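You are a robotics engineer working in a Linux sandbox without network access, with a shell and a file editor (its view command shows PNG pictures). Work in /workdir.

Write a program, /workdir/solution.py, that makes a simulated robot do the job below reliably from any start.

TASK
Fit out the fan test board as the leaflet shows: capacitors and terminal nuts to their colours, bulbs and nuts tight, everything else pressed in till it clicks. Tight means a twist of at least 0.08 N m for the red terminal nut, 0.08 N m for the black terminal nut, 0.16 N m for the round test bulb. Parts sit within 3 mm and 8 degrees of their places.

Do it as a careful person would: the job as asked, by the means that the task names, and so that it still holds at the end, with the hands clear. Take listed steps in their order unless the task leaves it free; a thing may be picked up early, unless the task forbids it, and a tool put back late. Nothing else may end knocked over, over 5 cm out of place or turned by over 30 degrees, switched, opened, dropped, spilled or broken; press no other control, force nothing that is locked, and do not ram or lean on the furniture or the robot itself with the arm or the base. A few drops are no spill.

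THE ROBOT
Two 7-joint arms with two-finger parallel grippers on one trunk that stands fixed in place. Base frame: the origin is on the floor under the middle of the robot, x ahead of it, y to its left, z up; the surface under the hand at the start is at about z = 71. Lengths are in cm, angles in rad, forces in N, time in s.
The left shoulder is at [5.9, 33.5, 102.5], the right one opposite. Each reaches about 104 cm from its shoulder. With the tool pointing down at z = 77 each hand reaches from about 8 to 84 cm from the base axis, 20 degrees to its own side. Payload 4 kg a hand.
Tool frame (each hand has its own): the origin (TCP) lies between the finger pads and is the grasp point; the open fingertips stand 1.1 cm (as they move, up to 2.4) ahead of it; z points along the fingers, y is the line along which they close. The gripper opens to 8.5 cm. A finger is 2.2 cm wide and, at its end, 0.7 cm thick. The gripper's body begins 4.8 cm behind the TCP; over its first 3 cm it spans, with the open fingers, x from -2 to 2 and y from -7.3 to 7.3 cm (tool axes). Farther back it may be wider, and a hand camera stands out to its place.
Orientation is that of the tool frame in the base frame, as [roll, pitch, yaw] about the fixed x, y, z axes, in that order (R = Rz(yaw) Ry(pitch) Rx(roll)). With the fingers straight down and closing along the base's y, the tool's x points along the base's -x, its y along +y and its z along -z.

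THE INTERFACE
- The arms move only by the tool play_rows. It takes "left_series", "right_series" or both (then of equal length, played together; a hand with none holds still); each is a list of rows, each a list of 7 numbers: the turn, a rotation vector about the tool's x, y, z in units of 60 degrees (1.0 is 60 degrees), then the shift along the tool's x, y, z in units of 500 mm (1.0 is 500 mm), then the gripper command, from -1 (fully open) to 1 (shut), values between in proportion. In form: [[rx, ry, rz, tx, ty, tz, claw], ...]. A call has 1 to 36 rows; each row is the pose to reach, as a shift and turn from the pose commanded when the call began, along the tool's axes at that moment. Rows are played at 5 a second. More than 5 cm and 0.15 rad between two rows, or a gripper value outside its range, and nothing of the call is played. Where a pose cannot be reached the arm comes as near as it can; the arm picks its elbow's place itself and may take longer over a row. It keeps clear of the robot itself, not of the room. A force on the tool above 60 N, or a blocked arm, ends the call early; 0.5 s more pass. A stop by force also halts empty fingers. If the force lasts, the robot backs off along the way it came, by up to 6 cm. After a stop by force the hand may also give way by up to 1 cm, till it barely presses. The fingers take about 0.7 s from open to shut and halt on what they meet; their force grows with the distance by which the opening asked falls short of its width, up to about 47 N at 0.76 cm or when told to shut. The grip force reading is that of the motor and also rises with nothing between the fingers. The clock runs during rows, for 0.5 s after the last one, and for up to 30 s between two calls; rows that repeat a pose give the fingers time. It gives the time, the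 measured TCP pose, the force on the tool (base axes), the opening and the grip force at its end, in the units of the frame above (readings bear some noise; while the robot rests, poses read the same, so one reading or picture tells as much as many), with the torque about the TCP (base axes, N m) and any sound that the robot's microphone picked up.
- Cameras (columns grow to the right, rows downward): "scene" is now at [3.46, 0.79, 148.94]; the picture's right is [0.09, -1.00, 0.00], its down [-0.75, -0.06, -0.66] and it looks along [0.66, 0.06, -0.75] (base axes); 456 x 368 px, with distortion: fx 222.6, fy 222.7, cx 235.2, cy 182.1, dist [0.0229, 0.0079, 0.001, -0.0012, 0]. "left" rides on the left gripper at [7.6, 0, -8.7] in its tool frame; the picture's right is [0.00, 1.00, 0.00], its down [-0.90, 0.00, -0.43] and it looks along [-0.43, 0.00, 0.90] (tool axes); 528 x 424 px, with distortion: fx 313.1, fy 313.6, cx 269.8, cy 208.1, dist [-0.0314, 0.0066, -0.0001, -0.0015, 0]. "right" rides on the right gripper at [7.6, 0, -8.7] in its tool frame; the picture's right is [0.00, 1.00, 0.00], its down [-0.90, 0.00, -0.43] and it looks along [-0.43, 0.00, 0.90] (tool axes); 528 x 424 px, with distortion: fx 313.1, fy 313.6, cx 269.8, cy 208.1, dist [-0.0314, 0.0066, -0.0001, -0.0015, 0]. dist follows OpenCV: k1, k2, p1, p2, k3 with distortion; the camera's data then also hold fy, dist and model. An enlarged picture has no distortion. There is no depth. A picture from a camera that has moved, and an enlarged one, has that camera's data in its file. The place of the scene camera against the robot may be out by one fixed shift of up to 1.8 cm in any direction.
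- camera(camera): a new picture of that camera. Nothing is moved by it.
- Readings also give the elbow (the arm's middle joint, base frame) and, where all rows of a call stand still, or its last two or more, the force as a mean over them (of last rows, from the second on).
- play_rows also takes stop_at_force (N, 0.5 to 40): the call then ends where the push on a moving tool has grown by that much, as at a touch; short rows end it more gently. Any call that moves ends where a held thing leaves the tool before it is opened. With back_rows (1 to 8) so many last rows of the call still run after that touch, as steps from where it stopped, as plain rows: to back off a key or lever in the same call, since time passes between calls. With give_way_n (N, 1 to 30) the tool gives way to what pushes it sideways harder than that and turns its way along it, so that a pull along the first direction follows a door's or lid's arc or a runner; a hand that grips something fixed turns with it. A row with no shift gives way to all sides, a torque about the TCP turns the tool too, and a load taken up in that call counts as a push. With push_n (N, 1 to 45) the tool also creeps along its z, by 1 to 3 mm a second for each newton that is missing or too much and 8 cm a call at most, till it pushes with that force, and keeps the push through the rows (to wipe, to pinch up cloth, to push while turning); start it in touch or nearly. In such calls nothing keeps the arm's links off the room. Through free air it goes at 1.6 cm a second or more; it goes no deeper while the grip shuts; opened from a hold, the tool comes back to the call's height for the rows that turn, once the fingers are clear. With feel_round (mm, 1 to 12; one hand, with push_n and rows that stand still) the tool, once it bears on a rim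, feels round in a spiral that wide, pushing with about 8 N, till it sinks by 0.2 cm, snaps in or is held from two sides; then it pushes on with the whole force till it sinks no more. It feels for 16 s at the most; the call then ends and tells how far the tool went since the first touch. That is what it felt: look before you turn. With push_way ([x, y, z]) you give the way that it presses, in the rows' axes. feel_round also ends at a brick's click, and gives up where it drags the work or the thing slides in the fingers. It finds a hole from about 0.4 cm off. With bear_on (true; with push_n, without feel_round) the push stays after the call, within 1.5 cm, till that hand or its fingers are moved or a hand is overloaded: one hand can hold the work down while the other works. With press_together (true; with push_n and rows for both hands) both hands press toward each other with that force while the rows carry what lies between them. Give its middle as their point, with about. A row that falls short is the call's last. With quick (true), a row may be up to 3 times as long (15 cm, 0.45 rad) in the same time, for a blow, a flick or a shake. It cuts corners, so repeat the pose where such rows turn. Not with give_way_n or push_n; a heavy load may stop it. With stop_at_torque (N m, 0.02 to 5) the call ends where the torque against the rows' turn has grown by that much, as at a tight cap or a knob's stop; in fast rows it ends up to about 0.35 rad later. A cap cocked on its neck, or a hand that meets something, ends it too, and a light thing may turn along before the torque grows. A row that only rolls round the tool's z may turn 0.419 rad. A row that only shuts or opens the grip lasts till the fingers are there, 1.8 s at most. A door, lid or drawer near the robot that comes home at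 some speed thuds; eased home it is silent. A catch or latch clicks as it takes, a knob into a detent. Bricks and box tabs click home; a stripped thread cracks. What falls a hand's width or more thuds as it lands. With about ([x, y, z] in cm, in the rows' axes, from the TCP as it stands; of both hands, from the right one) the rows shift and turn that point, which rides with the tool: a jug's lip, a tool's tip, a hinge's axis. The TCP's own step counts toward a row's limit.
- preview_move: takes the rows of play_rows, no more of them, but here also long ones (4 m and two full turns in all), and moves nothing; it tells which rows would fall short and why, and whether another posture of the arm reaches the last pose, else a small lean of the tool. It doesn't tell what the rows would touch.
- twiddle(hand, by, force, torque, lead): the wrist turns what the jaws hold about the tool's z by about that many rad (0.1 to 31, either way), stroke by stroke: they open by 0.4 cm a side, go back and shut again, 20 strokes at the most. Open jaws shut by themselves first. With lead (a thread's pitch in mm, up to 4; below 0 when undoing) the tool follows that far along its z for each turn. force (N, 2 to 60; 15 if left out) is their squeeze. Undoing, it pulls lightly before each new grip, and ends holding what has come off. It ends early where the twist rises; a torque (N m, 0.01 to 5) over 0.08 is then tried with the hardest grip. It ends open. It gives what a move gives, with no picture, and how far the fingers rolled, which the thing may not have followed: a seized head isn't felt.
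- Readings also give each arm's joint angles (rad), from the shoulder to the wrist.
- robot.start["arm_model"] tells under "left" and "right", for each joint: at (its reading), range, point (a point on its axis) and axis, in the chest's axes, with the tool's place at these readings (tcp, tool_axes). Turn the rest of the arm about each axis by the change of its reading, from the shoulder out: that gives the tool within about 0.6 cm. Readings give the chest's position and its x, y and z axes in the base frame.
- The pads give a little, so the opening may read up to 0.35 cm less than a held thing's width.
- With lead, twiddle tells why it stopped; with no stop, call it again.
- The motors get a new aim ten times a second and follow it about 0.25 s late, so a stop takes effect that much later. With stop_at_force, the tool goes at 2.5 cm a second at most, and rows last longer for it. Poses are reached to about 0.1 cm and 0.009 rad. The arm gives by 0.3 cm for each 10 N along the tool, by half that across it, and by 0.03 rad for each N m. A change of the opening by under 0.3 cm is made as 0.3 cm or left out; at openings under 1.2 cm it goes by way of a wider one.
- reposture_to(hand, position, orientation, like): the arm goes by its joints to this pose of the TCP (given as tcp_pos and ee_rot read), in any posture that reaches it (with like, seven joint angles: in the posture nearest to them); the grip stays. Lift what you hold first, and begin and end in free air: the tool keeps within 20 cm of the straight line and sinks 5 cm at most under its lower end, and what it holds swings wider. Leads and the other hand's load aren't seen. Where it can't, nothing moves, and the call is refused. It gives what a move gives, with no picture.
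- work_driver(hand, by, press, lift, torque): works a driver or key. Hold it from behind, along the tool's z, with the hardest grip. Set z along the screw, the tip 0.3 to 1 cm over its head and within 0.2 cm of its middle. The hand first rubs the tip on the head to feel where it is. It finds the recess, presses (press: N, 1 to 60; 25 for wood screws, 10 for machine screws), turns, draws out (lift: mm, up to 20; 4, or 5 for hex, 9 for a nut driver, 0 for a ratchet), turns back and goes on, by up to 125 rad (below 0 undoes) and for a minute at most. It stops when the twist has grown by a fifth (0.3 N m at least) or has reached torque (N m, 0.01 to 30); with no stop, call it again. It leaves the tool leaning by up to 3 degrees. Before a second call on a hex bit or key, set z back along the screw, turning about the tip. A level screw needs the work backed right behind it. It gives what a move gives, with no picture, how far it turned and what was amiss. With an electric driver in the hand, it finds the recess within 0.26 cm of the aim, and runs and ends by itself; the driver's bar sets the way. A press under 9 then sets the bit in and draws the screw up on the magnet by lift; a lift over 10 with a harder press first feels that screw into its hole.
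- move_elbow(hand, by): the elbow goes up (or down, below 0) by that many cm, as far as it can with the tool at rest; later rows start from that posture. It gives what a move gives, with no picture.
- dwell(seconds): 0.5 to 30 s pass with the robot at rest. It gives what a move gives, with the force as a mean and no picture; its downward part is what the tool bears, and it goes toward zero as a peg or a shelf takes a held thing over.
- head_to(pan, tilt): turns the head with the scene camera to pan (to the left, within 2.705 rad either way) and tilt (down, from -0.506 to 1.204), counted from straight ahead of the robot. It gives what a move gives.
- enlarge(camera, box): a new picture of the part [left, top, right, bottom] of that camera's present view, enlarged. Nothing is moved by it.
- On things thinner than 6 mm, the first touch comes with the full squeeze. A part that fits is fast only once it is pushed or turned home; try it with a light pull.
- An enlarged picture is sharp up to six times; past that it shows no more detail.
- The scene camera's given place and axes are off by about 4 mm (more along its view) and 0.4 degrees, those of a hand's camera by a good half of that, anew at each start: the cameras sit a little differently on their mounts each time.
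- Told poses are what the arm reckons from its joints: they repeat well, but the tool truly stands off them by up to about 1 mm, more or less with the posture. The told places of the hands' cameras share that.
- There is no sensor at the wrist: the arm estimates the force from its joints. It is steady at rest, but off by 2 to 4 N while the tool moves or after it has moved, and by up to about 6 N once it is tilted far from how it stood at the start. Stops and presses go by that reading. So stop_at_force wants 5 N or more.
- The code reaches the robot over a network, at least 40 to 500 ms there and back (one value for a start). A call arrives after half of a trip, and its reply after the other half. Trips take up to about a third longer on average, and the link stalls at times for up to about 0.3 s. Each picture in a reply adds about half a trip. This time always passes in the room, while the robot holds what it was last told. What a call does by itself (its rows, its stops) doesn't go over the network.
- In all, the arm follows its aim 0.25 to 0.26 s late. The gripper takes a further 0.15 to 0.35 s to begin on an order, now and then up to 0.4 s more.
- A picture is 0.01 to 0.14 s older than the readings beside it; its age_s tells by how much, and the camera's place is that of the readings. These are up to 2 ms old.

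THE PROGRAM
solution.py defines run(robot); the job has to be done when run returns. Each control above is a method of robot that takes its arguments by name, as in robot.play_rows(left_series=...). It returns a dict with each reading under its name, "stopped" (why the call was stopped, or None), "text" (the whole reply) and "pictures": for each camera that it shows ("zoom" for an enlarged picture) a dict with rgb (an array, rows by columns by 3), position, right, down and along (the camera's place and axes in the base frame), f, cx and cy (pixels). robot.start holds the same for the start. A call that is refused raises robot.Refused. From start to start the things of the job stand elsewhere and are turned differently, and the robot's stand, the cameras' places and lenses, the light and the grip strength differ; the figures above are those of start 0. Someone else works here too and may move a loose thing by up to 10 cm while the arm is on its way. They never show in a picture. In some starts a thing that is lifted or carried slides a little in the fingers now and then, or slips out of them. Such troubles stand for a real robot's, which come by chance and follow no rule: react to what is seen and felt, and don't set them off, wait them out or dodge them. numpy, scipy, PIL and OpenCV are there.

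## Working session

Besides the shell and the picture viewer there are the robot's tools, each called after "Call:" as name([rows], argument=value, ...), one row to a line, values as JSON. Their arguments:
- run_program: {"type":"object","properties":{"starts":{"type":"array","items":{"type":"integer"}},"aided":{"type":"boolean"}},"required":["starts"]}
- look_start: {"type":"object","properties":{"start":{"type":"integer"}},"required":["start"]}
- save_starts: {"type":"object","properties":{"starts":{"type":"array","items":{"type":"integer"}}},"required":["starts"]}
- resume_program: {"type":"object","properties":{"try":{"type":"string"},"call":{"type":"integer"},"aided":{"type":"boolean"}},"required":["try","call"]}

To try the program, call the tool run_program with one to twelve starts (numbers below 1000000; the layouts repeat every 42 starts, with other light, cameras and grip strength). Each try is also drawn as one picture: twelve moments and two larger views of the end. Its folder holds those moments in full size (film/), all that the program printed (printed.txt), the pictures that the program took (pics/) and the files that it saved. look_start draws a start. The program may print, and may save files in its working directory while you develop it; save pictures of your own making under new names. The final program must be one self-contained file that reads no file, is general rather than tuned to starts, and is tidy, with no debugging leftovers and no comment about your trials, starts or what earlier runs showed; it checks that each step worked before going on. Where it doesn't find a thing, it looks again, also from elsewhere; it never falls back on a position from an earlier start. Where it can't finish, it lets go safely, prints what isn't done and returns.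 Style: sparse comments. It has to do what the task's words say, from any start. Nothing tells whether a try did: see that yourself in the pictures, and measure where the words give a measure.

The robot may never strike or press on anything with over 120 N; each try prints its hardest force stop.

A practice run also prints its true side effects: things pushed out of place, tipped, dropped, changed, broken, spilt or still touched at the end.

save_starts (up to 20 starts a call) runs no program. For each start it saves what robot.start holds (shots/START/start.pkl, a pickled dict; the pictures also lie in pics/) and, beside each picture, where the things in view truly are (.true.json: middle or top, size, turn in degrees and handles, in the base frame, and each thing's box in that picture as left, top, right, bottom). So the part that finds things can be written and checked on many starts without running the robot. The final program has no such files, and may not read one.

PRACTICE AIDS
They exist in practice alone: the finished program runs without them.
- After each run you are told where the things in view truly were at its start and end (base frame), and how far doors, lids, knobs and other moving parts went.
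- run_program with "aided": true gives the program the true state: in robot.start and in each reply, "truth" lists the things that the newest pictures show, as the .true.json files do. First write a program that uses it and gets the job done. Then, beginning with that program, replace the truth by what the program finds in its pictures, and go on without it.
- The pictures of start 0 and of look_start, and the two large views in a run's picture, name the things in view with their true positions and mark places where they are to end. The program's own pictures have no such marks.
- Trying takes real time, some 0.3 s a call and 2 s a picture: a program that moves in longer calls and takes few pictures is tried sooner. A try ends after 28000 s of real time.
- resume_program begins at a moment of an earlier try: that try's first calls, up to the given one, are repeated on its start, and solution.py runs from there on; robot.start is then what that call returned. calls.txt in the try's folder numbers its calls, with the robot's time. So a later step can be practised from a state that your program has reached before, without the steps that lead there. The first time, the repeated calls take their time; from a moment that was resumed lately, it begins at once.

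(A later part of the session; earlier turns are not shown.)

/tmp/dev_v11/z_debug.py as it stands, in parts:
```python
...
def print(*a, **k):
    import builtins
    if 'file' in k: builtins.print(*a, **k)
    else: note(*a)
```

View /workdir/runs/032_start38/film.png

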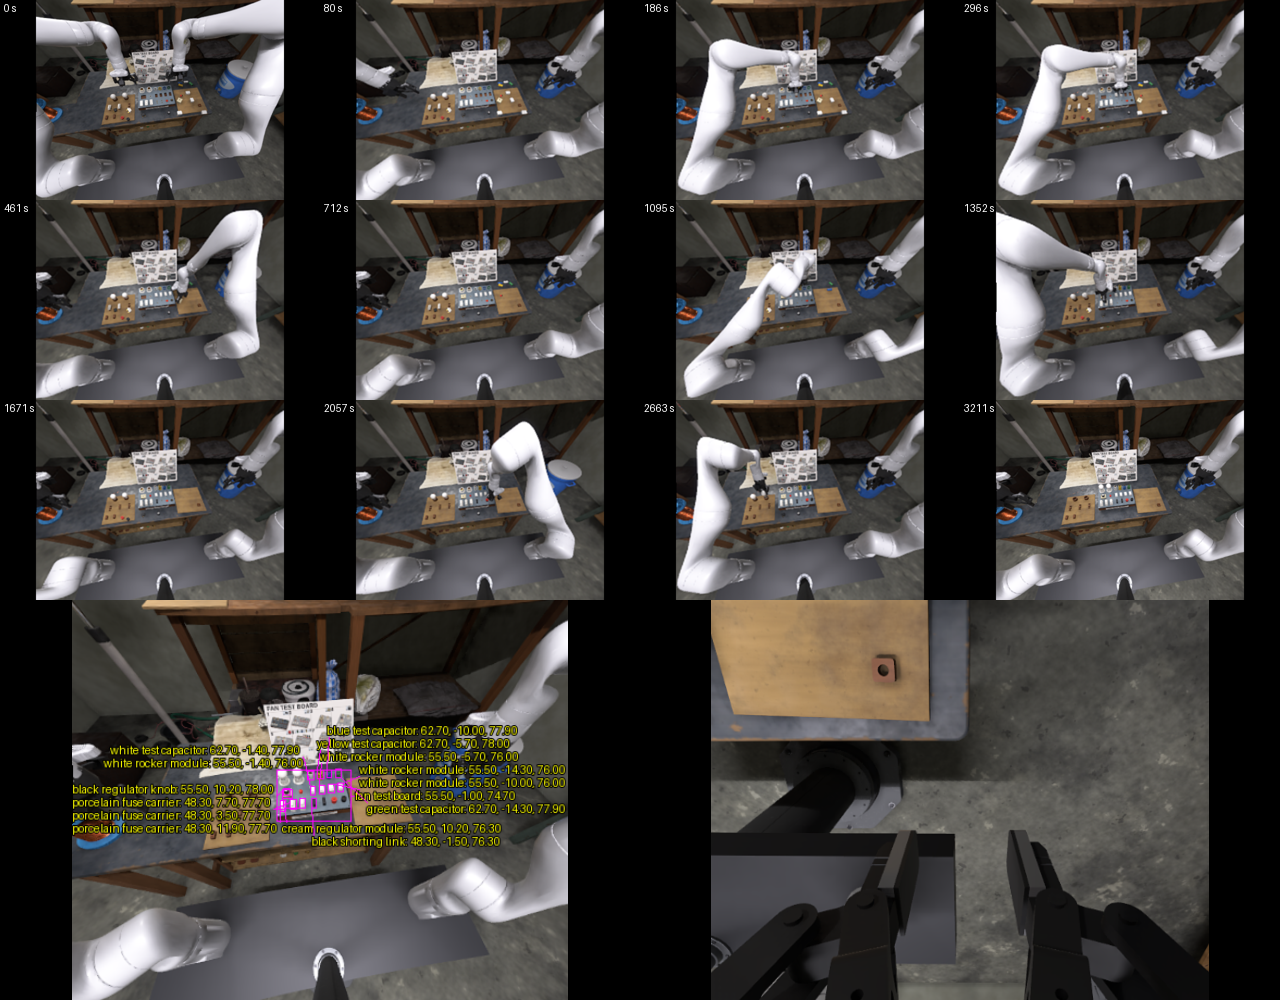

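```bash
cd /workdir; sed -n 1899,2215p solution.py
```

```text
# ---------------------------------------------------------------- the job

# Per side, from the bench's middle: where the camera stands, what it looks at, and how the hand is turned.
SURVEY = {"right": [((-20, -30, 32), (-9, -30), 0), ((-4, -42, 32), (-7, -32), 0), ((3, -40, 32), (11, -32), 0),
                    ((-8, -32, 32), (11, -30), 0), ((1, -20, 32), (10, -28), 0), ((1, -26, 32), (-7, -28), 0),
                    ((-12, -12, 32), (-11, -18), 0), ((-8, -8, 32), (0, 0), 70), ((-3, -2, 19), (-1, -6), 85),
                    ((-8, -2, 32), (0, 0), -70), ((-3, -8, 19), (-1, -4), -85)],
          "left": [((-20, 30, 32), (-9, 30), 0), ((-4, 42, 32), (-7, 32), 0), ((-4, 38, 32), (6, 32), 0),
                   ((2, 22, 32), (5, 30), 0), ((1, 26, 32), (-7, 28), 0), ((-10, 24, 32), (4, 30), 0),
                   ((-12, 12, 32), (-11, 18), 0), ((-8, 8, 32), (0, 0), -70), ((-3, -2, 19), (-1, 2), -85),
                   ((-8, 2, 32), (0, 0), 70), ((-3, 4, 19), (-1, 0), 85)]}
STOCK = {"right": list(KINDS)[:8], "left": list(KINDS)[8:]}
ON_TABLE = belief((1, 1, 0.02), (0.001, 0.001, 0.1))
TROUBLE = (Setback, ArithmeticError, LookupError, ValueError)


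def squeeze(kind, width):
    """The opening to ask for: shut, but gentle on glass."""
    return width - 0.6 if kind.name == "bulb" and width > 2.8 else 0.0


def on_table(T):
    """The board's pose, level and standing on the table."""
    return pose(frame(EZ, T[:3, 1]), (*T[:2, 3], TABLE_HEIGHT + BOARD_HEIGHT))


def swivel(T, axis, by):
    """Poses that turn the tool clockwise about an upright axis."""
    n = int(abs(by) / 0.12) + 1
    return [pose(about(EZ, -by * k / n), axis) @ moved(T, -axis) for k in range(1, n + 1)]


class Fitter:
    def __init__(self, robot):
        self.robot, self.jobs, self.readings = robot, jobs(), dict(robot.start, clicked=False)
        self.arms = [Arm(robot, side, self.readings) for side in ("left", "right")]
        self.bench = Bench(self.jobs)

    @property
    def clicked(self):
        return self.readings["clicked"]

    def other(self, arm):
        return self.arms[self.arms[0] is arm]

    def go(self, arm, goal, relief, opening=None, needed=True):
        """Takes an arm to the goal, with the other one out of its way unless that holds a part."""
        if not self.other(arm).part:
            self.other(arm).park(relief)
        if opening is not None:
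            arm.rise(relief)
            arm.opening = opening
        if not arm.travel(goal, relief) and needed:
            raise Setback(f"the {arm.side} arm does not reach its goal")

    def view_from(self, arm, eye, target, relief, roll=0):
        self.go(arm, arm.viewpoint(eye, target, relief, roll), relief, needed=False)
        return arm.view()

    # ------------------------------------------------------------ finding things

    def find_board(self):
        """Finds the board, the right mat and the leaflet roughly with the head's camera."""
        picture, (pan, tilt) = self.robot.start["pictures"]["scene"], self.robot.start["head pan, tilt"]
        found = []
        for aside in (0, 0.3, -0.3, 0.6, -0.6):
            view = View(picture, balance=white_balance(picture["rgb"]))
            found.append((*locate(BOARD, "plate", on_table(shift(62, 0)), [view], 24, 180), view))
            if found[-1][0] > 0.2:
                break
            for arm in self.arms:
                arm.move(moved(arm.T, arm.rest[:3, 3] - arm.T[:3, 3]))
            self.robot.head_to(pan=pan + aside, tilt=tilt)
            picture = self.robot.camera(camera="scene")["pictures"]["scene"]
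        score, board, view = max(found, key=first_of)
        if score < 0.1:
            raise Setback("the board is not to be found")
        self.bench.board = on_table(board)
        beside = shift(*on_table(board)[:3, 3] + MAT_PLACES["right"])
        self.bench.take_bearings(locate(MATS["right"], "mat", beside, [view], 12, 12, [(BOARD, board)])[1])
        behind = moved(self.bench.origin, LEAFLET_PLACE)
        score, leaflet = locate(LEAFLET, "white", behind, [view], 9, 12, [(BOARD, board)])
        self.bench.leaflet = moved(leaflet if score > 0.2 else behind, -EX)  # a little nearer, to be safe

    def calibrate(self, arm, views):
        """Fits the board together with the error of the camera's mount, and takes the plate as a grey card."""
        before = views[0].T
        board = locate(BOARD, "plate", self.bench.board, [views[k] for k in (6, 7, 9)], 4, 6)[1]
        for spans in ((0.8, 0.6, 0.45, 0.3), (0.3, 0.2, 0.15, 0.1)):
            board = fit(BOARD, on_table(board), views, spans, ON_TABLE, every=2, mount=belief(0.3, 0.004))
        arm.mount = arm.mount @ inv(before) @ views[0].T
        plate = apply(board, BOARD.skin[BOARD.skin[:, 6] == COLOURS.index("plate"), :3])
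        light = np.log(np.vstack([v.colours(plate[v.clear(plate, [])]) for v in views]) + 1)
        arm.balance = np.exp((-0.045, 0, 0.043) - np.median(light - light.mean(1, keepdims=True), 0))
        for view in views:
            view.rgb *= np.float32(arm.balance)
        self.bench.board = on_table(board)

    def survey(self, arm):
        bench, relief = self.bench, Relief(self.bench)
        views = [self.view_from(arm, apply(bench.origin, np.array(eye)),
                                apply(bench.origin, np.array([*target, -BOARD_HEIGHT])), relief, roll)
                 for eye, target, roll in SURVEY[arm.side]]
        self.calibrate(arm, views)
        beside = moved(bench.origin, MAT_PLACES[arm.side])
        bench.mats[arm.side] = locate(MATS[arm.side], "mat", beside, views[:6], 7, 180, [(BOARD, bench.board)])[1]
        before = bench.origin
        bench.take_bearings(bench.mats["right"])
        bench.leaflet = bench.origin @ inv(before) @ bench.leaflet
        bench.sort_out(views, bench.origin[:3, 3] + (0, 24 * arm.link.side, 0), 26, STOCK[arm.side], False)

    def take_stock(self):
        self.find_board()
        for arm in reversed(self.arms):
            self.survey(arm)

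    def inspect(self, spot, radius):
        """Looks at a patch of the bench from four sides and brings what is known of it up to date."""
        bench, relief = self.bench, Relief(self.bench)
        spot = np.array([*spot[:2], bench.table])
        arm = self.arms[int(spot[1] < 0)]
        arm.rise(relief)
        arm.opening = 8.5
        views = [self.view_from(arm, spot + (x, y, 22 + radius), spot, relief)
                 for x, y in ((-13, 0), (-3, -10), (4, 0), (-3, 10))]
        others = bench.things()[1:]
        board = fit(BOARD, on_table(bench.board), views, (0.8, 0.6, 0.45, 0.3, 0.2, 0.15), ON_TABLE, others, 2)
        if judge(BOARD, board, views, others) > max(0.2, judge(BOARD, bench.board, views, others)) + 0.05:
            bench.board = on_table(board)
        bench.check_mats(views, spot)
        bench.sort_out(views, spot, radius, KINDS, True)

    def seek(self, part):
        """Looks for a missing part all over the bench, first where it is likeliest."""
        near = part.last_seen
        if near is None:
            near = apply(self.bench.origin, np.array([0, 28 if part.kind.name in STOCK["left"] else -28, 0]))
        spots = [apply(self.bench.origin, np.array([x, y, 0])) for x in (-11, 7) for y in (-38, -19, 0, 19, 38)]
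        for spot in sorted(spots, key=lambda s: np.linalg.norm(s - near)):
            self.inspect(spot, 13)
            if any(p.kind is part.kind for p in self.bench.loose()):
                return
        self.bench.false_finds.clear()
        raise Missing(f"no {part.kind.name} is to be found")

    def check_grasp(self, arm):
        """Measures how the part sits in the fingers; tells whether that is much as it was taken to be."""
        part, kind, others, believed = arm.part, arm.part.kind, self.bench.things(), arm.load
        view = arm.view(apply(believed, kind.shape.middle), kind.shape.reach + 0.7)
        doubt, expected = arm.doubt, [believed] + [arm.T @ inv(arm.planned.G)] * (arm.doubt == "failed")
        if doubt != "new":
            expected[0] = view.T @ inv(arm.sight[0].T) @ arm.sight[1]
            if has_slid(kind.shape, *arm.sight, view):
                doubt = "knocked" if doubt else "slid"
            if doubt and kind.name == "bulb" and arm.width < 3.6:
                doubt = "swung"
        found = fit_held(kind, expected, arm.T, arm.width, view, others, doubt)
        T = right_way_round(part, found, view, others)
        arm.grasp, arm.doubt = Grasps(inv(T) @ arm.T, arm.grasp.width, arm.grasp.flaw), None
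        if doubt not in (None, "touched") or T is not found:
            arm.sight = view, T
        if T is not found:
            arm.planned = arm.grasp
        return np.all(np.less(kind.differ(believed, T), (0.3, 0.1)))

    def check_board(self, arm, job, radius):
        """Measures where the board is, around the job's place and as this camera sees it."""
        bench = self.bench
        held = [(arm.part.shape, arm.load)] if arm.part else []
        view = arm.view(apply(bench.board @ job.seat, job.depth * EZ), radius, held)
        others = bench.things()[1:]
        score, board, wide = 0.0, bench.board, (0.7, 0.5, 0.35) if radius > 5 else ()
        for turned in (0, -4, 4, -9, 9) if wide else (0,):
            T = on_table(bench.board @ job.seat @ pose(about(EZ, turned * DEG)) @ inv(job.seat))
            T = close_fit(BOARD, T, view, others, belief((1, 1, 0.04), (0.002, 0.002, 0.02)), wide)
            score, board = max((score, board), (judge(BOARD, T, [view], others) - 0.08 * bool(turned), T), key=first_of)
            if score > 0.4:
                break
        if score > 0.15:
            bench.board = board
        elif wide:
            self.find_board_again(arm)

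    def find_board_again(self, arm):
        bench, relief, before = self.bench, Relief(self.bench), self.bench.board
        views = [self.view_from(arm, before[:3, 3] + (-8, y, 36), before[:3, 3], relief) for y in (-6, 6)]
        score, board = locate(BOARD, "plate", on_table(before), views, 13, 30, bench.things()[1:])
        if score > 0.15:
            bench.board = on_table(board)
        raise Setback("the board was not where it had been")

    # ------------------------------------------------------------ moving parts

    def shut(self, arm, part, grasp):
        """Closes the fingers on a part; tells whether they found its width."""
        arm.grip(squeeze(part.kind, grasp.width))
        if not -0.4 < arm.width - grasp.width < 0.3:
            arm.grip(max(arm.width, grasp.width) + 0.6)
            part.bad_holds.append(grasp)
            return False
        arm.part, arm.grasp, arm.planned, arm.doubt, part.held = part, grasp, grasp, "new", True
        return True

    def let_go(self, arm, slack=0.4):
        arm.part = None
        arm.grip(arm.width + 2 * slack)

    def draw_out(self, arm):
        arm.move(moved(arm.T, 2.2 * straight_up(arm.T)), 0.6)

    def reach_down(self, arm, goal, relief):
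        """Brings the open fingers down round a part; tells whether nothing was in their way."""
        near = moved(goal, 1.8 * straight_up(goal))
        self.go(arm, moved(near, EZ * max(0.8, relief.lift(near, arm.cloud(), 0.7))), relief)
        return arm.creep(near) and arm.creep(goal, 0.3)

    def pick(self, part, step):
        """Takes a part, unless a close look shows it so far off that the step has to be planned anew."""
        arm, kind, relief, others = step.arm, part.kind, Relief(self.bench), self.bench.things(part)
        opening, watch = step.grasp.width + 2 * step.slack, step.T @ step.grasp.G @ shift(z=-5.5)
        self.go(arm, moved(watch, EZ * relief.lift(watch, hand_cloud(float(step.grasp.width), 0.5))), relief, opening)
        view = arm.view(part.centre, kind.shape.reach + 2)
        tries = [close_fit(kind.shape, step.T, view, others, belief((0.5, 0.5, 0.07), (0.07, 0.07, 0.3)), wide)
                 for wide in ((), (0.45, 0.35, 0.3))]
        T = right_way_round(part, max(tries, key=lambda U: support(kind.shape, U, view, others)), view, others)
        score = judge(kind.shape, T, [view], others, kind.colour)
        if score < max(0.1, DOUBTFUL / (1 + part.setbacks)):
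            self.bench.miss(part, score)
            raise Setback(f"the {kind.name} is not where it was")
        part.T = T
        if np.any(np.greater(kind.differ(step.T, T), np.array([0.35, 0.12]) * (0.3 + 1.4 * step.slack))):
            return
        if not (self.reach_down(arm, T @ step.grasp.G, relief) and self.shut(arm, part, step.grasp)):
            self.draw_out(arm)
            part.bad_holds.append(step.grasp)
            self.bench.miss(part, score)
            raise Setback(f"the fingers missed the {kind.name}")
        arm.grasp = Grasps(step.grasp.G @ shift(*(inv(T @ step.grasp.G) @ arm.T)[:3, 3] * (1, 0, 1)),
                           step.grasp.width, step.grasp.flaw)
        self.check_grasp(arm)
        self.draw_out(arm)
        arm.rise(Relief(self.bench))

    def aim(self, giver, taker, grasp):
        """Where the taker has to go, by its own view of the part, and the grasp that it gets there."""
        kind, shape, believed = giver.part.kind, giver.part.shape, giver.load
        view = taker.view(apply(believed, shape.middle), shape.reach + 1.5, [giver.blind])
        T = close_fit(shape, believed, view, (), belief((0.15, 0.15, 0.07), 0.015, view.T[:3, :3]), (0.3,))
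        if judge(shape, T, [view], (), kind.colour) > 0.25:
            return T @ grasp.G, grasp
        if kind.name != "bulb" or giver.width > 3.6:
            return believed @ grasp.G, grasp
        T = fit_held(kind, [believed], giver.T, giver.width, view, (), "swung")
        goal = moved(believed @ grasp.G, apply(T, shape.globe[1]) - apply(believed, shape.globe[1]))
        return goal, Grasps(inv(T) @ goal, grasp.width, grasp.flaw)

    def hand_over(self, giver, step, planner):
        taker, part, relief = step.arm, giver.part, planner.relief
        spot = planner.meeting(giver, giver.grasp, taker, step.grasp)
        if spot is None:
            part.bad_holds.append(step.grasp)
            raise Setback("the hands cannot meet")
        self.go(giver, spot @ giver.grasp.G, relief)
        if not self.check_grasp(giver):
            return
        self.go(taker, giver.load @ step.grasp.G @ shift(z=-13), relief, step.grasp.width + 0.9)
        taker.move(giver.load @ step.grasp.G @ shift(z=-5), 2, stop_at_force=10)
        goal, grasp = self.aim(giver, taker, step.grasp)
        if not (taker.creep(goal @ shift(z=-2)) and taker.creep(goal, 0.3) and self.shut(taker, part, grasp)):
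            taker.move(goal @ shift(z=-12), 1.5)
            taker.park(relief)
            part.bad_holds.append(step.grasp)
            raise Setback(f"the {taker.side} hand missed the {part.kind.name}")
        self.let_go(giver)
        giver.move(giver.T @ shift(z=-10), 1.2)
        giver.park(relief)
        self.check_grasp(taker)

    def set_down(self, arm, step, relief):
        part = arm.part
        self.go(arm, moved(step.T @ arm.grasp.G, 2.5 * EZ), relief)
        self.check_grasp(arm)
        if arm.creep(moved(step.T @ arm.grasp.G, 0.5 * EZ)):
            arm.creep(moved(step.T @ arm.grasp.G, -0.6 * EZ), 0.12, 6)
        part.T, part.held = moved(arm.load, EZ * (step.T - arm.load)[2, 3]), False
        self.let_go(arm, 0.5)
        self.draw_out(arm)

    def put_aside(self, arm):
        """Puts the held part down out of the way: in a proper rest if it can, else just as it hangs."""
        part = arm.part
        planner = Planner(self.arms, self.bench, part, None)
        step = planner.aside(arm, arm.grasp)
        if step.action:
            return self.set_down(arm, step, planner.relief)
        goal = pose(FINGERS_DOWN, planner.clearing())
        self.go(arm, moved(goal, EZ * planner.relief.lift(goal, arm.cloud())), planner.relief)
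        arm.creep(goal, 0.2, 6)
        part.T, part.held = arm.load, False
        part.lose()
        self.let_go(arm, 0.8)
        self.draw_out(arm)

    def nudge(self, part, planner):
        """Slides a hemmed-in part free; tells whether there was a way to."""
        arm, start, way = planner.nudge()
        if arm is None:
            return False
        relief = Relief(self.bench)
        self.go(arm, moved(start, EZ * relief.lift(start, hand_cloud(0, 0.0))), relief, 0.0)
        if arm.creep(start, 0.3):
            arm.creep(moved(start, way), 0.2, 10)
            arm.move(moved(arm.T, -0.4 * unit(way)))
        part.T = moved(part.T, way)
        part.lose()
        return True
```

```bash
cd /workdir; sed -n 2215,2560p solution.py
```

```text
    # ------------------------------------------------------------ fitting parts

    def height(self, arm, job):
        """How far the held part's foot is above the rim of its place."""
        return (inv(self.bench.board @ job.seat) @ arm.load)[2, 3] - job.depth

    def has_entered(self, arm, job, pressed=False):
        """Whether the held part stands in its place, neither on the rim nor deeper than it could be."""
        T = inv(self.bench.board @ job.seat) @ arm.load
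        return ((-0.3 if pressed else job.catch) < T[2, 3] < job.depth - job.entry
                and np.hypot(*T[:2, 3]) < 0.75 and angle(T[:3, 2], EZ) < 15 * DEG)

    def insert(self, arm, job, step, relief):
        """Starts the held part into its place; tells whether it stayed in the fingers as planned."""
        bench, seat = self.bench, inv(self.bench.board) @ step.T

        def over(height):
            return bench.board @ shift(z=job.depth + height) @ seat @ arm.grasp.G

        self.go(arm, over(2.5 + relief.lift(over(2.5), arm.cloud(), 0.7)), relief)
        if not self.check_grasp(arm):
            return False
        self.check_board(arm, job, 8)
        for attempt in range(3):
            if not arm.creep(over(0.8)):
                break
            if not self.check_grasp(arm):
                arm.rise(relief)
                return False
            self.check_board(arm, job, 4.5)
            arm.move(over(0.45))
            arm.move(over(0.25))
            arm.creep(over(-job.depth - 0.2), 0.12)
            if 0.33 < self.height(arm, job) < 0.75:  # the rim was met early
                arm.lower_load(self.height(arm, job) - 0.15)
            if self.height(arm, job) > -job.entry and not self.clicked:
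                arm.push(10, [arm.T] * 5, feel_round=3 + attempt)
                arm.press(3)
                if self.has_entered(arm, job) and not self.clicked:
                    arm.doubt = "touched"
                    self.check_grasp(arm)
            if self.clicked and not job.pitch or self.has_entered(arm, job):
                return True
            arm.doubt = "failed"
            arm.move(moved(arm.T, EZ * max(0.5, 0.3 - self.height(arm, job))), 0.5)
        raise Setback(f"the {job.kind.name} does not go in")

    def leave_in_place(self, arm, job):
        arm.part.T = arm.load
        job.receive(arm.part, self.bench.board)
        self.let_go(arm, 0.35)
        self.draw_out(arm)

    def give_up_place(self, job, why):
        part, job.part = job.part, None
        part.T = self.bench.board @ job.seat
        part.lose()
        raise Setback(f"the {job.kind.name} {why}")

    def press_in(self, arm, job):
        """Presses the held part home as hard as the grip bears."""
        if not self.clicked:
            arm.press(26)
            arm.press(3)
        if not self.clicked:
            arm.doubt = "touched"
            self.check_grasp(arm)
            if not self.has_entered(arm, job, True):
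                raise Setback(f"the {job.kind.name} slid in the fingers")
        job.done = self.clicked
        self.leave_in_place(arm, job)

    def thumb(self, job):
        """Presses on the part's top with shut fingers till it clicks."""
        bench, shape = self.bench, job.kind.shape
        tilts = np.array([0, 15, -15, 30, -30])
        R = about(EY, tilts * DEG) @ FINGERS_DOWN
        edge = np.stack([0.9 * np.sign(-R[:, 2, 0].round(3)), 0 * tilts, fingertip(0) + 0 * tilts], 1)
        tips = Grasps(pose(R, shape.high[2] * EZ - np.einsum("nij,nj->ni", R, edge)), 0 * tilts, 0.02 * np.abs(tilts))
        relief, poses = Relief(bench, job.part), job.seat @ pose(yaws(30 if job.kind.round else 90))
        costs = np.array([hold_costs(arm, relief, bench.board @ poses, tips, 47, 2.0, (0.0,))[0] for arm in self.arms])
        costs += [[[0.003 * gap(arm.T, bench.board @ job.seat)[0] + 0.1 * gap(arm.T, bench.board @ T @ tips.G[0])[1]]
                   for T in poses] for arm in self.arms]
        if not np.isfinite(costs.min()):
            return
        side, turned, k = np.unravel_index(costs.argmin(), costs.shape)
        arm, home = self.arms[side], poses[turned] @ tips.G[k]
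        self.go(arm, bench.board @ shift(z=job.depth + 4) @ home, Relief(bench), 4.0)
        self.check_board(arm, job, 8)
        arm.opening = 0.0
        arm.creep(bench.board @ shift(z=job.proud + 0.7) @ home)
        arm.creep(bench.board @ shift(z=-0.9) @ home, 0.2)
        touch = (inv(bench.board) @ arm.T - home)[2, 3]
        for force in (35, 45):
            if not self.clicked and -0.6 < touch < job.depth - job.entry + 0.25:
                arm.press(force)
        if touch > -0.6:
            arm.press(3)
        job.done, job.proud = self.clicked, float(np.clip((inv(bench.board) @ arm.T - home)[2, 3], 0, job.depth))
        arm.move(bench.board @ shift(z=job.depth + 4) @ home, 1.5)
        if touch <= -0.6 and not job.done:
            self.give_up_place(job, "is not in its place")

    def catch_thread(self, arm, job, relief):
        """Turns the held part under light pressure, so that a light pull no longer lifts it."""
        axis, globe = (self.bench.board @ job.seat)[:3, 3], job.kind.shape.globe
        for _ in range(2):
            if globe:  # the socket holds the foot, so the bulb stands straight once its globe is over the middle
                arm.push(5, line_to(arm.T, moved(arm.T, (axis - apply(arm.load, globe[1])) * (1, 1, 0)), 0.1))
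            start, pivot = arm.T, axis if globe else arm.load[:3, 3]
            ahead = np.array(swivel(start, pivot, np.clip(arm.roll_left, 0.05, 2.2)))
            free = np.isfinite(relief.crowding(ahead, hand_cloud(float(arm.grasp.width), 0.35)))
            free[:4] = True
            arm.push(7, [start, *ahead[:np.argmin([*(free & arm.link.is_steady(ahead)), False])]])
            arm.press(3)
            if not self.has_entered(arm, job) or arm.is_held_down():
                break
            arm.play(swivel(arm.T, pivot, -gap(start, arm.T)[1]))
            arm.creep(moved(start, -0.5 * EZ), 0.12)
        if not self.has_entered(arm, job):
            raise Setback(f"the thread of the {job.kind.name} does not catch")
        self.leave_in_place(arm, job)

    def screw(self, job):
        """Turns a threaded part down, stroke by stroke, till the twist shows that it is tight."""
        bench, relief, is_nut = self.bench, Relief(self.bench, job.part), job.kind.family == "nut"
        plans = [(*strokes(arm, relief, bench.board @ job.seat, TURNING[job.kind.family]), arm) for arm in self.arms]
        _, grasp, first, last, arm = min(plans, key=lambda plan: plan[0] + 0.003 * gap(plan[4].T, bench.board)[0])
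        if grasp is None:
            raise Setback(f"no hand can turn the {job.kind.name}")

        def hold(by=0.0):
            height = max(0.0, job.proud - job.turned / (2 * np.pi) * job.pitch)
            return bench.board @ job.seat @ pose(about(EZ, first - by), height * EZ) @ grasp.G

        def sweep(start, end):
            angles = np.linspace(start, end, int(abs(end - start) / (0.38 if is_nut else 0.12)) + 2)[1:]
            if is_nut:
                return [arm.T @ pose(about(EZ, a - start)) for a in angles]
            return [moved(hold(a), -EZ * max(0, a - start) / (2 * np.pi) * job.pitch) for a in angles]

        self.go(arm, moved(hold((first - last) / 2), 5 * EZ), Relief(bench), grasp.width + 0.7)
        arm.play(swivel(arm.T, (bench.board @ job.seat)[:3, 3], (last - first) / 2))  # winds the wrist the right way
        self.check_board(arm, job, 8)
        if not self.reach_down(arm, hold(), Relief(bench)):
            return self.draw_out(arm)
        stops, limit = 0, job.turned + 1.6 * job.run
        while job.turned < limit:
            before = arm.T
            if is_nut and job.turned > job.run + 2:
                reply = arm.call("twiddle", hand=arm.side, by=min(first - last, 2.0), lead=10 * job.pitch, torque=0.16)
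                job.done, by = "torque asked" in str(reply["stopped"]), reply.get("fingers rolled", 0)
                arm.opening = grasp.width + 0.7
            else:
                arm.grip(grasp.width - (0.4 if is_nut else 0.6))
                if abs(arm.width - grasp.width) > 0.36:
                    arm.grip(grasp.width + 0.7)
                    break
                before, rows = arm.T, sweep(0, np.clip(arm.roll_left, 0.3, first - last))
                why = arm.play(rows) if is_nut else arm.play(rows, stop_at_torque=0.35)
                by = (0.4 - rotvec(arm.T[:3, :3] @ before[:3, :3].T)[2]) % (2 * np.pi) - 0.4
                stops = stops + 1 if why and by < 0.6 else 0
                job.done = not is_nut and by < 0.25 and stops >= (2 if job.turned > 0.95 * job.run else 4)
                is_jammed = np.linalg.norm(arm.reading("contact_force")) > 16
                arm.grip(grasp.width + 0.7)
                if is_jammed and not job.done:
                    break
            job.turned += max(by, 0.3)
            if job.done:
                break
            arm.play(sweep((0.4 - rotvec(arm.T[:3, :3] @ hold()[:3, :3].T)[2]) % (2 * np.pi) - 0.4, 0))
            arm.move(hold())
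        arm.move(moved(arm.T, 5 * EZ), 1)

    def tug(self, job):
        """Takes hold of a part that would not go home and pulls lightly: if it is loose, it comes out again."""
        bench, part = self.bench, job.part
        part.T = bench.board @ job.seat
        planner = Planner(self.arms, bench, part, job)
        arm = min(self.arms, key=lambda arm: planner.seat_costs[arm].min())
        grasp = planner.grasps[planner.seat_costs[arm].argmin()]
        place = shift(z=job.proud) @ inv(bench.board) @ planner.seating(arm, single(grasp))[1][0] @ grasp.G
        self.go(arm, bench.board @ shift(z=5) @ place, Relief(bench), grasp.width + 0.7)
        self.check_board(arm, job, 8)
        if not (self.reach_down(arm, bench.board @ place, Relief(bench)) and self.shut(arm, part, grasp)):
            self.draw_out(arm)
            self.give_up_place(job, "does not stand as it should")
        if arm.is_held_down():
            job.done = not job.pitch and job.proud < 0.2
            self.let_go(arm, 0.35)
            part.held = False
        else:
            job.part = part.bay = None
        self.draw_out(arm)

    # ------------------------------------------------------------ the order of work

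    def choose(self, job):
        """The part of the job's kind that is easiest to fit, and how to take it."""
        bench = self.bench
        for part in bench.parts:
            if part.T is None and part.astray:
                part.astray = False
                self.inspect(part.last_seen, 13)
        if not any(p.kind is job.kind for p in bench.loose()):
            self.seek(next(p for p in bench.parts if p.kind is job.kind and p.bay is None))
        for part in bench.loose():
            if job.takes(part.kind, part.T, bench.board):
                job.receive(part, bench.board)
                raise Setback(f"the {part.kind.name} already stands in its place")
        plans = [(p, Planner(self.arms, bench, p, job).from_rest(p.T)) for p in bench.loose() if p.kind is job.kind]
        return min(plans, key=lambda plan: plan[1].cost + plan[0].setbacks)

    def make_room(self, part, step, job):
        """For a part that is hard to take or to fit: what to move to a clearing first, if that is the better way."""
        planner, seat = Planner(self.arms, self.bench, part, job), (self.bench.board @ job.seat)[:3, 3]
        shifted, fitting = planner.to_clearing(), min(costs.min() for costs in planner.seat_costs.values())
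        ways = [(step.cost, part, step), (shifted.cost + max(4.5, fitting), part, shifted)]
        for near in self.bench.loose():
            if near is not part and np.linalg.norm(near.centre - [part.centre, seat], axis=1).min() < 8:
                shifted = Planner(self.arms, self.bench, near, job).to_clearing()
                freed = Planner(self.arms, self.bench, part, job, near).from_rest(part.T)
                ways.append((shifted.cost + freed.cost + 1.5, near, shifted))
        return min(ways, key=first_of)[1:]

    def work_free(self, part, job):
        """For a part that no proper grasp reaches: slides it free, or gives a makeshift way to lift it out."""
        planner, phase = Planner(self.arms, self.bench, part, job), part.setbacks % 3
        step = planner.rescue() if phase == 1 else Step()
        if step.action or phase != 2 and self.nudge(part, planner):
            return step
        eased = Planner(self.arms, self.bench, part, job)
        eased.relief.relax(min(0.35, 0.1 + 0.05 * part.setbacks))
        step = min(eased.to_clearing(), eased.rescue())
        if step.action or phase == 2 and self.nudge(part, planner):
            return step
        part.lose()
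        raise Setback(f"there is no way to take the {part.kind.name}")

    def fetch(self, job):
        part, step = self.choose(job)
        if step.cost > 6.5:
            part, step = self.make_room(part, step, job)
        if not step.action:
            step = self.work_free(part, job)
        if not step.action:
            return
        self.pick(part, step)
        if step.action == "shift" and part.held:
            self.put_aside(step.arm)
            part.setbacks += 1

    def bring(self, job):
        """Takes a part of the job's kind to its place, a step at a time."""
        for _ in range(16):
            arm = next((arm for arm in self.arms if arm.part), None)
            if arm is None:
                self.fetch(job)
                continue
            planner = Planner(self.arms, self.bench, arm.part, job)
            step = planner.from_hand(arm) if arm.part.kind is job.kind else Step()
            self.readings["clicked"] = False
            if not step.action:
                arm.part.bad_holds.append(arm.grasp)
                self.put_aside(arm)
            elif step.action == "hand over":
                self.hand_over(arm, step, planner)
            elif step.action == "set down":
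                self.set_down(arm, step, planner.relief)
            elif self.insert(arm, job, step, planner.relief):
                return self.catch_thread(arm, job, planner.relief) if job.pitch else self.press_in(arm, job)
        raise Setback(f"the {job.kind.name} does not get to its place")

    def recover(self, job, afresh):
        """Gives up a part that has slipped out and gets the hands clear; afresh also puts a held part down."""
        for arm in self.arms:
            part, arm.part = arm.part, None
            if part:
                arm.grip(arm.opening)
                part.T = arm.load
                in_place = job.takes(part.kind, part.T, self.bench.board)
                if in_place and (not arm.pinches or self.clicked or arm.is_held_down()):
                    arm.part, job.done = part, self.clicked
                    self.leave_in_place(arm, job)
                elif arm.pinches:
                    arm.part, arm.doubt = part, "failed" if arm.doubt != "new" else "new"
                else:
                    part.lose()
            arm.rise(Relief(self.bench))
        for arm in self.arms:
            if arm.part and afresh:
                part = arm.part
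                part.bad_holds.append(arm.grasp)
                self.put_aside(arm)
                if part.T is not None:
                    part.lose()

    def work(self, job):
        self.readings["clicked"] = False
        deadline = self.readings["time"] + 900
        for attempt in range(8):
            try:
                if job.part is None:
                    self.bring(job)
                for step in (self.screw if job.pitch else self.thumb, self.tug):
                    if not job.done:
                        step(job)
            except Missing as setback:
                return print(setback)
            except TROUBLE:
                with contextlib.suppress(*TROUBLE):
                    self.recover(job, attempt % 2 == 1)
            if job.done or self.readings["time"] > deadline:
                return

    def stand_back(self):
        """Puts down whatever is held and takes the hands clear."""
        for arm in self.arms:
            with contextlib.suppress(*TROUBLE):
                if arm.part:
                    self.put_aside(arm)
            with contextlib.suppress(*TROUBLE):
                arm.rise(Relief(self.bench))
                arm.opening = arm.opening if arm.part else 8.5
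                arm.park(Relief(self.bench))

    def run(self):
        try:
            self.take_stock()
            regulator = next(job for job in self.jobs if job.kind.name == "regulator")
            for job in self.jobs + self.jobs:
                if not job.done and (job.kind.name != "knob" or regulator.part):
                    self.work(job)
        except Setback as setback:
            print(setback)
        if self.bench.board is not None:
            self.stand_back()
        for job in self.jobs:
            if not job.done:
                print("Not done:", job)


def run(robot):
    Fitter(robot).run()
```

```bash
cd /workdir; ls runs/032_start38/film; ls runs/032_start38/pics | wc -l; ls runs/032_start38/pics | tail -12; head -5 runs/032_start38/calls.txt | cut -c1-250; grep -nE "heard|left the|stopp" runs/032_start38/calls.txt | cut -c1-200 | head -80
```

```text
00_0s.png
01_80s.png
02_186s.png
03_296s.png
04_461s.png
05_712s.png
06_1095s.png
07_1352s.png
08_1671s.png
09_2057s.png
10_2663s.png
11_3211s.png
596
893_zoom.json
893_zoom.png
896_zoom.json
896_zoom.png
897_zoom.json
897_zoom.png
899_zoom.json
899_zoom.png
900_zoom.json
900_zoom.png
912_zoom.json
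912_zoom.png
1 8.6 s play_rows
2 12.1 s play_rows
3 12.5 s camera
4 16.8 s play_rows
5 17.1 s camera
```

```bash
cd /workdir; python3 - <<'E'
from PIL import Image
ims=[]
for s in range(32,42):
    import glob
    f=sorted(glob.glob(f'runs/032_start{s}/film/11_*.png'))[0]
    im=Image.open(f); print(f,im.size)
E
cut -d' ' -f4- runs/032_start38/calls.txt | sort | uniq -c | sort -rn | head -20; sed -n 905,915p runs/032_start38/calls.txt; for s in 32 33 34 35 36 37 39 40 41; do echo $s $(ls runs/032_start$s/pics | tail -1) $(tail -1 runs/032_start$s/calls.txt); done
```

```text
runs/032_start32/film/11_2068s.png (640, 400)
runs/032_start33/film/11_1792s.png (640, 400)
runs/032_start34/film/11_1928s.png (640, 400)
runs/032_start35/film/11_1932s.png (640, 400)
runs/032_start36/film/11_2085s.png (640, 400)
runs/032_start37/film/11_2116s.png (640, 400)
runs/032_start38/film/11_3211s.png (640, 400)
runs/032_start39/film/11_2295s.png (640, 400)
runs/032_start40/film/11_1803s.png (640, 400)
runs/032_start41/film/11_2125s.png (640, 400)
   1239 play_rows
    181 enlarge
    114 camera
      2 twiddle
      1 reposture_to
905 2074.4 s play_rows
906 2075.9 s play_rows
907 2077.0 s play_rows
908 2078.8 s play_rows
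909 2080.7 s play_rows
910 2082.5 s play_rows
911 2084.0 s play_rows
912 2085.1 s play_rows
913 2086.6 s play_rows
914 2088.4 s play_rows
915 2089.5 s play_rows
32 907_zoom.png 885 2067.7 s play_rows
33 949_zoom.png 928 1791.9 s play_rows
34 913_zoom.png 893 1928.2 s play_rows
35 997_zoom.png 975 1931.6 s play_rows
36 999_zoom.png 1013 2084.5 s play_rows
37 972_zoom.png 959 2115.4 s play_rows
39 978_zoom.png 1024 2294.7 s play_rows
40 951_zoom.png 932 1803.4 s play_rows
41 934_zoom.png 1064 2124.7 s play_rows
```

View /workdir/runs/032_start38/film/11_3211s.png

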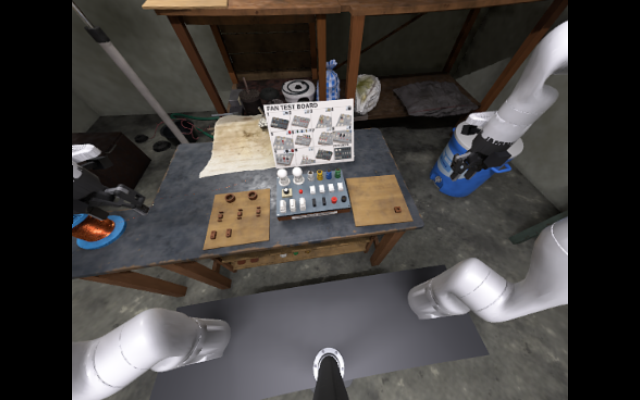

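```bash
cd /workdir; cat > tmp/ends.py <<'E'
import sys,glob,numpy as np,cv2
from PIL import Image,ImageDraw
runs=sorted(glob.glob(f'/workdir/runs/{sys.argv[1]}_start*'),key=lambda r:int(r.split('start')[-1]))
if len(sys.argv)>2: runs=[r for r in runs if r.split('start')[-1] in sys.argv[2:]]
cols=3 if len(runs)>4 else 2
W,H=(520,340) if cols==3 else (780,510)
out=Image.new('RGB',(W*cols,H*((len(runs)+cols-1)//cols)))
for k,r in enumerate(runs):
    im=Image.open(sorted(glob.glob(r+'/film/11_*.png'))[0]).convert('RGB')
    a=np.asarray(im).astype(float)+10
    rg,gb=np.log(a[...,0]/a[...,1]),np.log(a[...,1]/a[...,2])
    m=((rg>0.7)&(a[...,0]>130)&(abs(gb)<0.35)).astype(np.float32); m[:120]=0; m[270:]=0; m[:,:200]=0; m[:,440:]=0
    ys,xs=np.nonzero(m)
    cx,cy=(np.median(xs)-6,np.median(ys)-4) if len(xs) else (320,190)
    c=im.crop((int(cx-78),int(cy-51),int(cx+78),int(cy+51))).resize((W,H),Image.BICUBIC)
    ImageDraw.Draw(c).text((4,4),r.split('/')[-1],fill=(255,255,0))
    out.paste(c,(W*(k%cols),H*(k//cols)))
out.save('/workdir/tmp/a.png')
E
python3 tmp/ends.py 032 && echo ok
```

```text
ok
```

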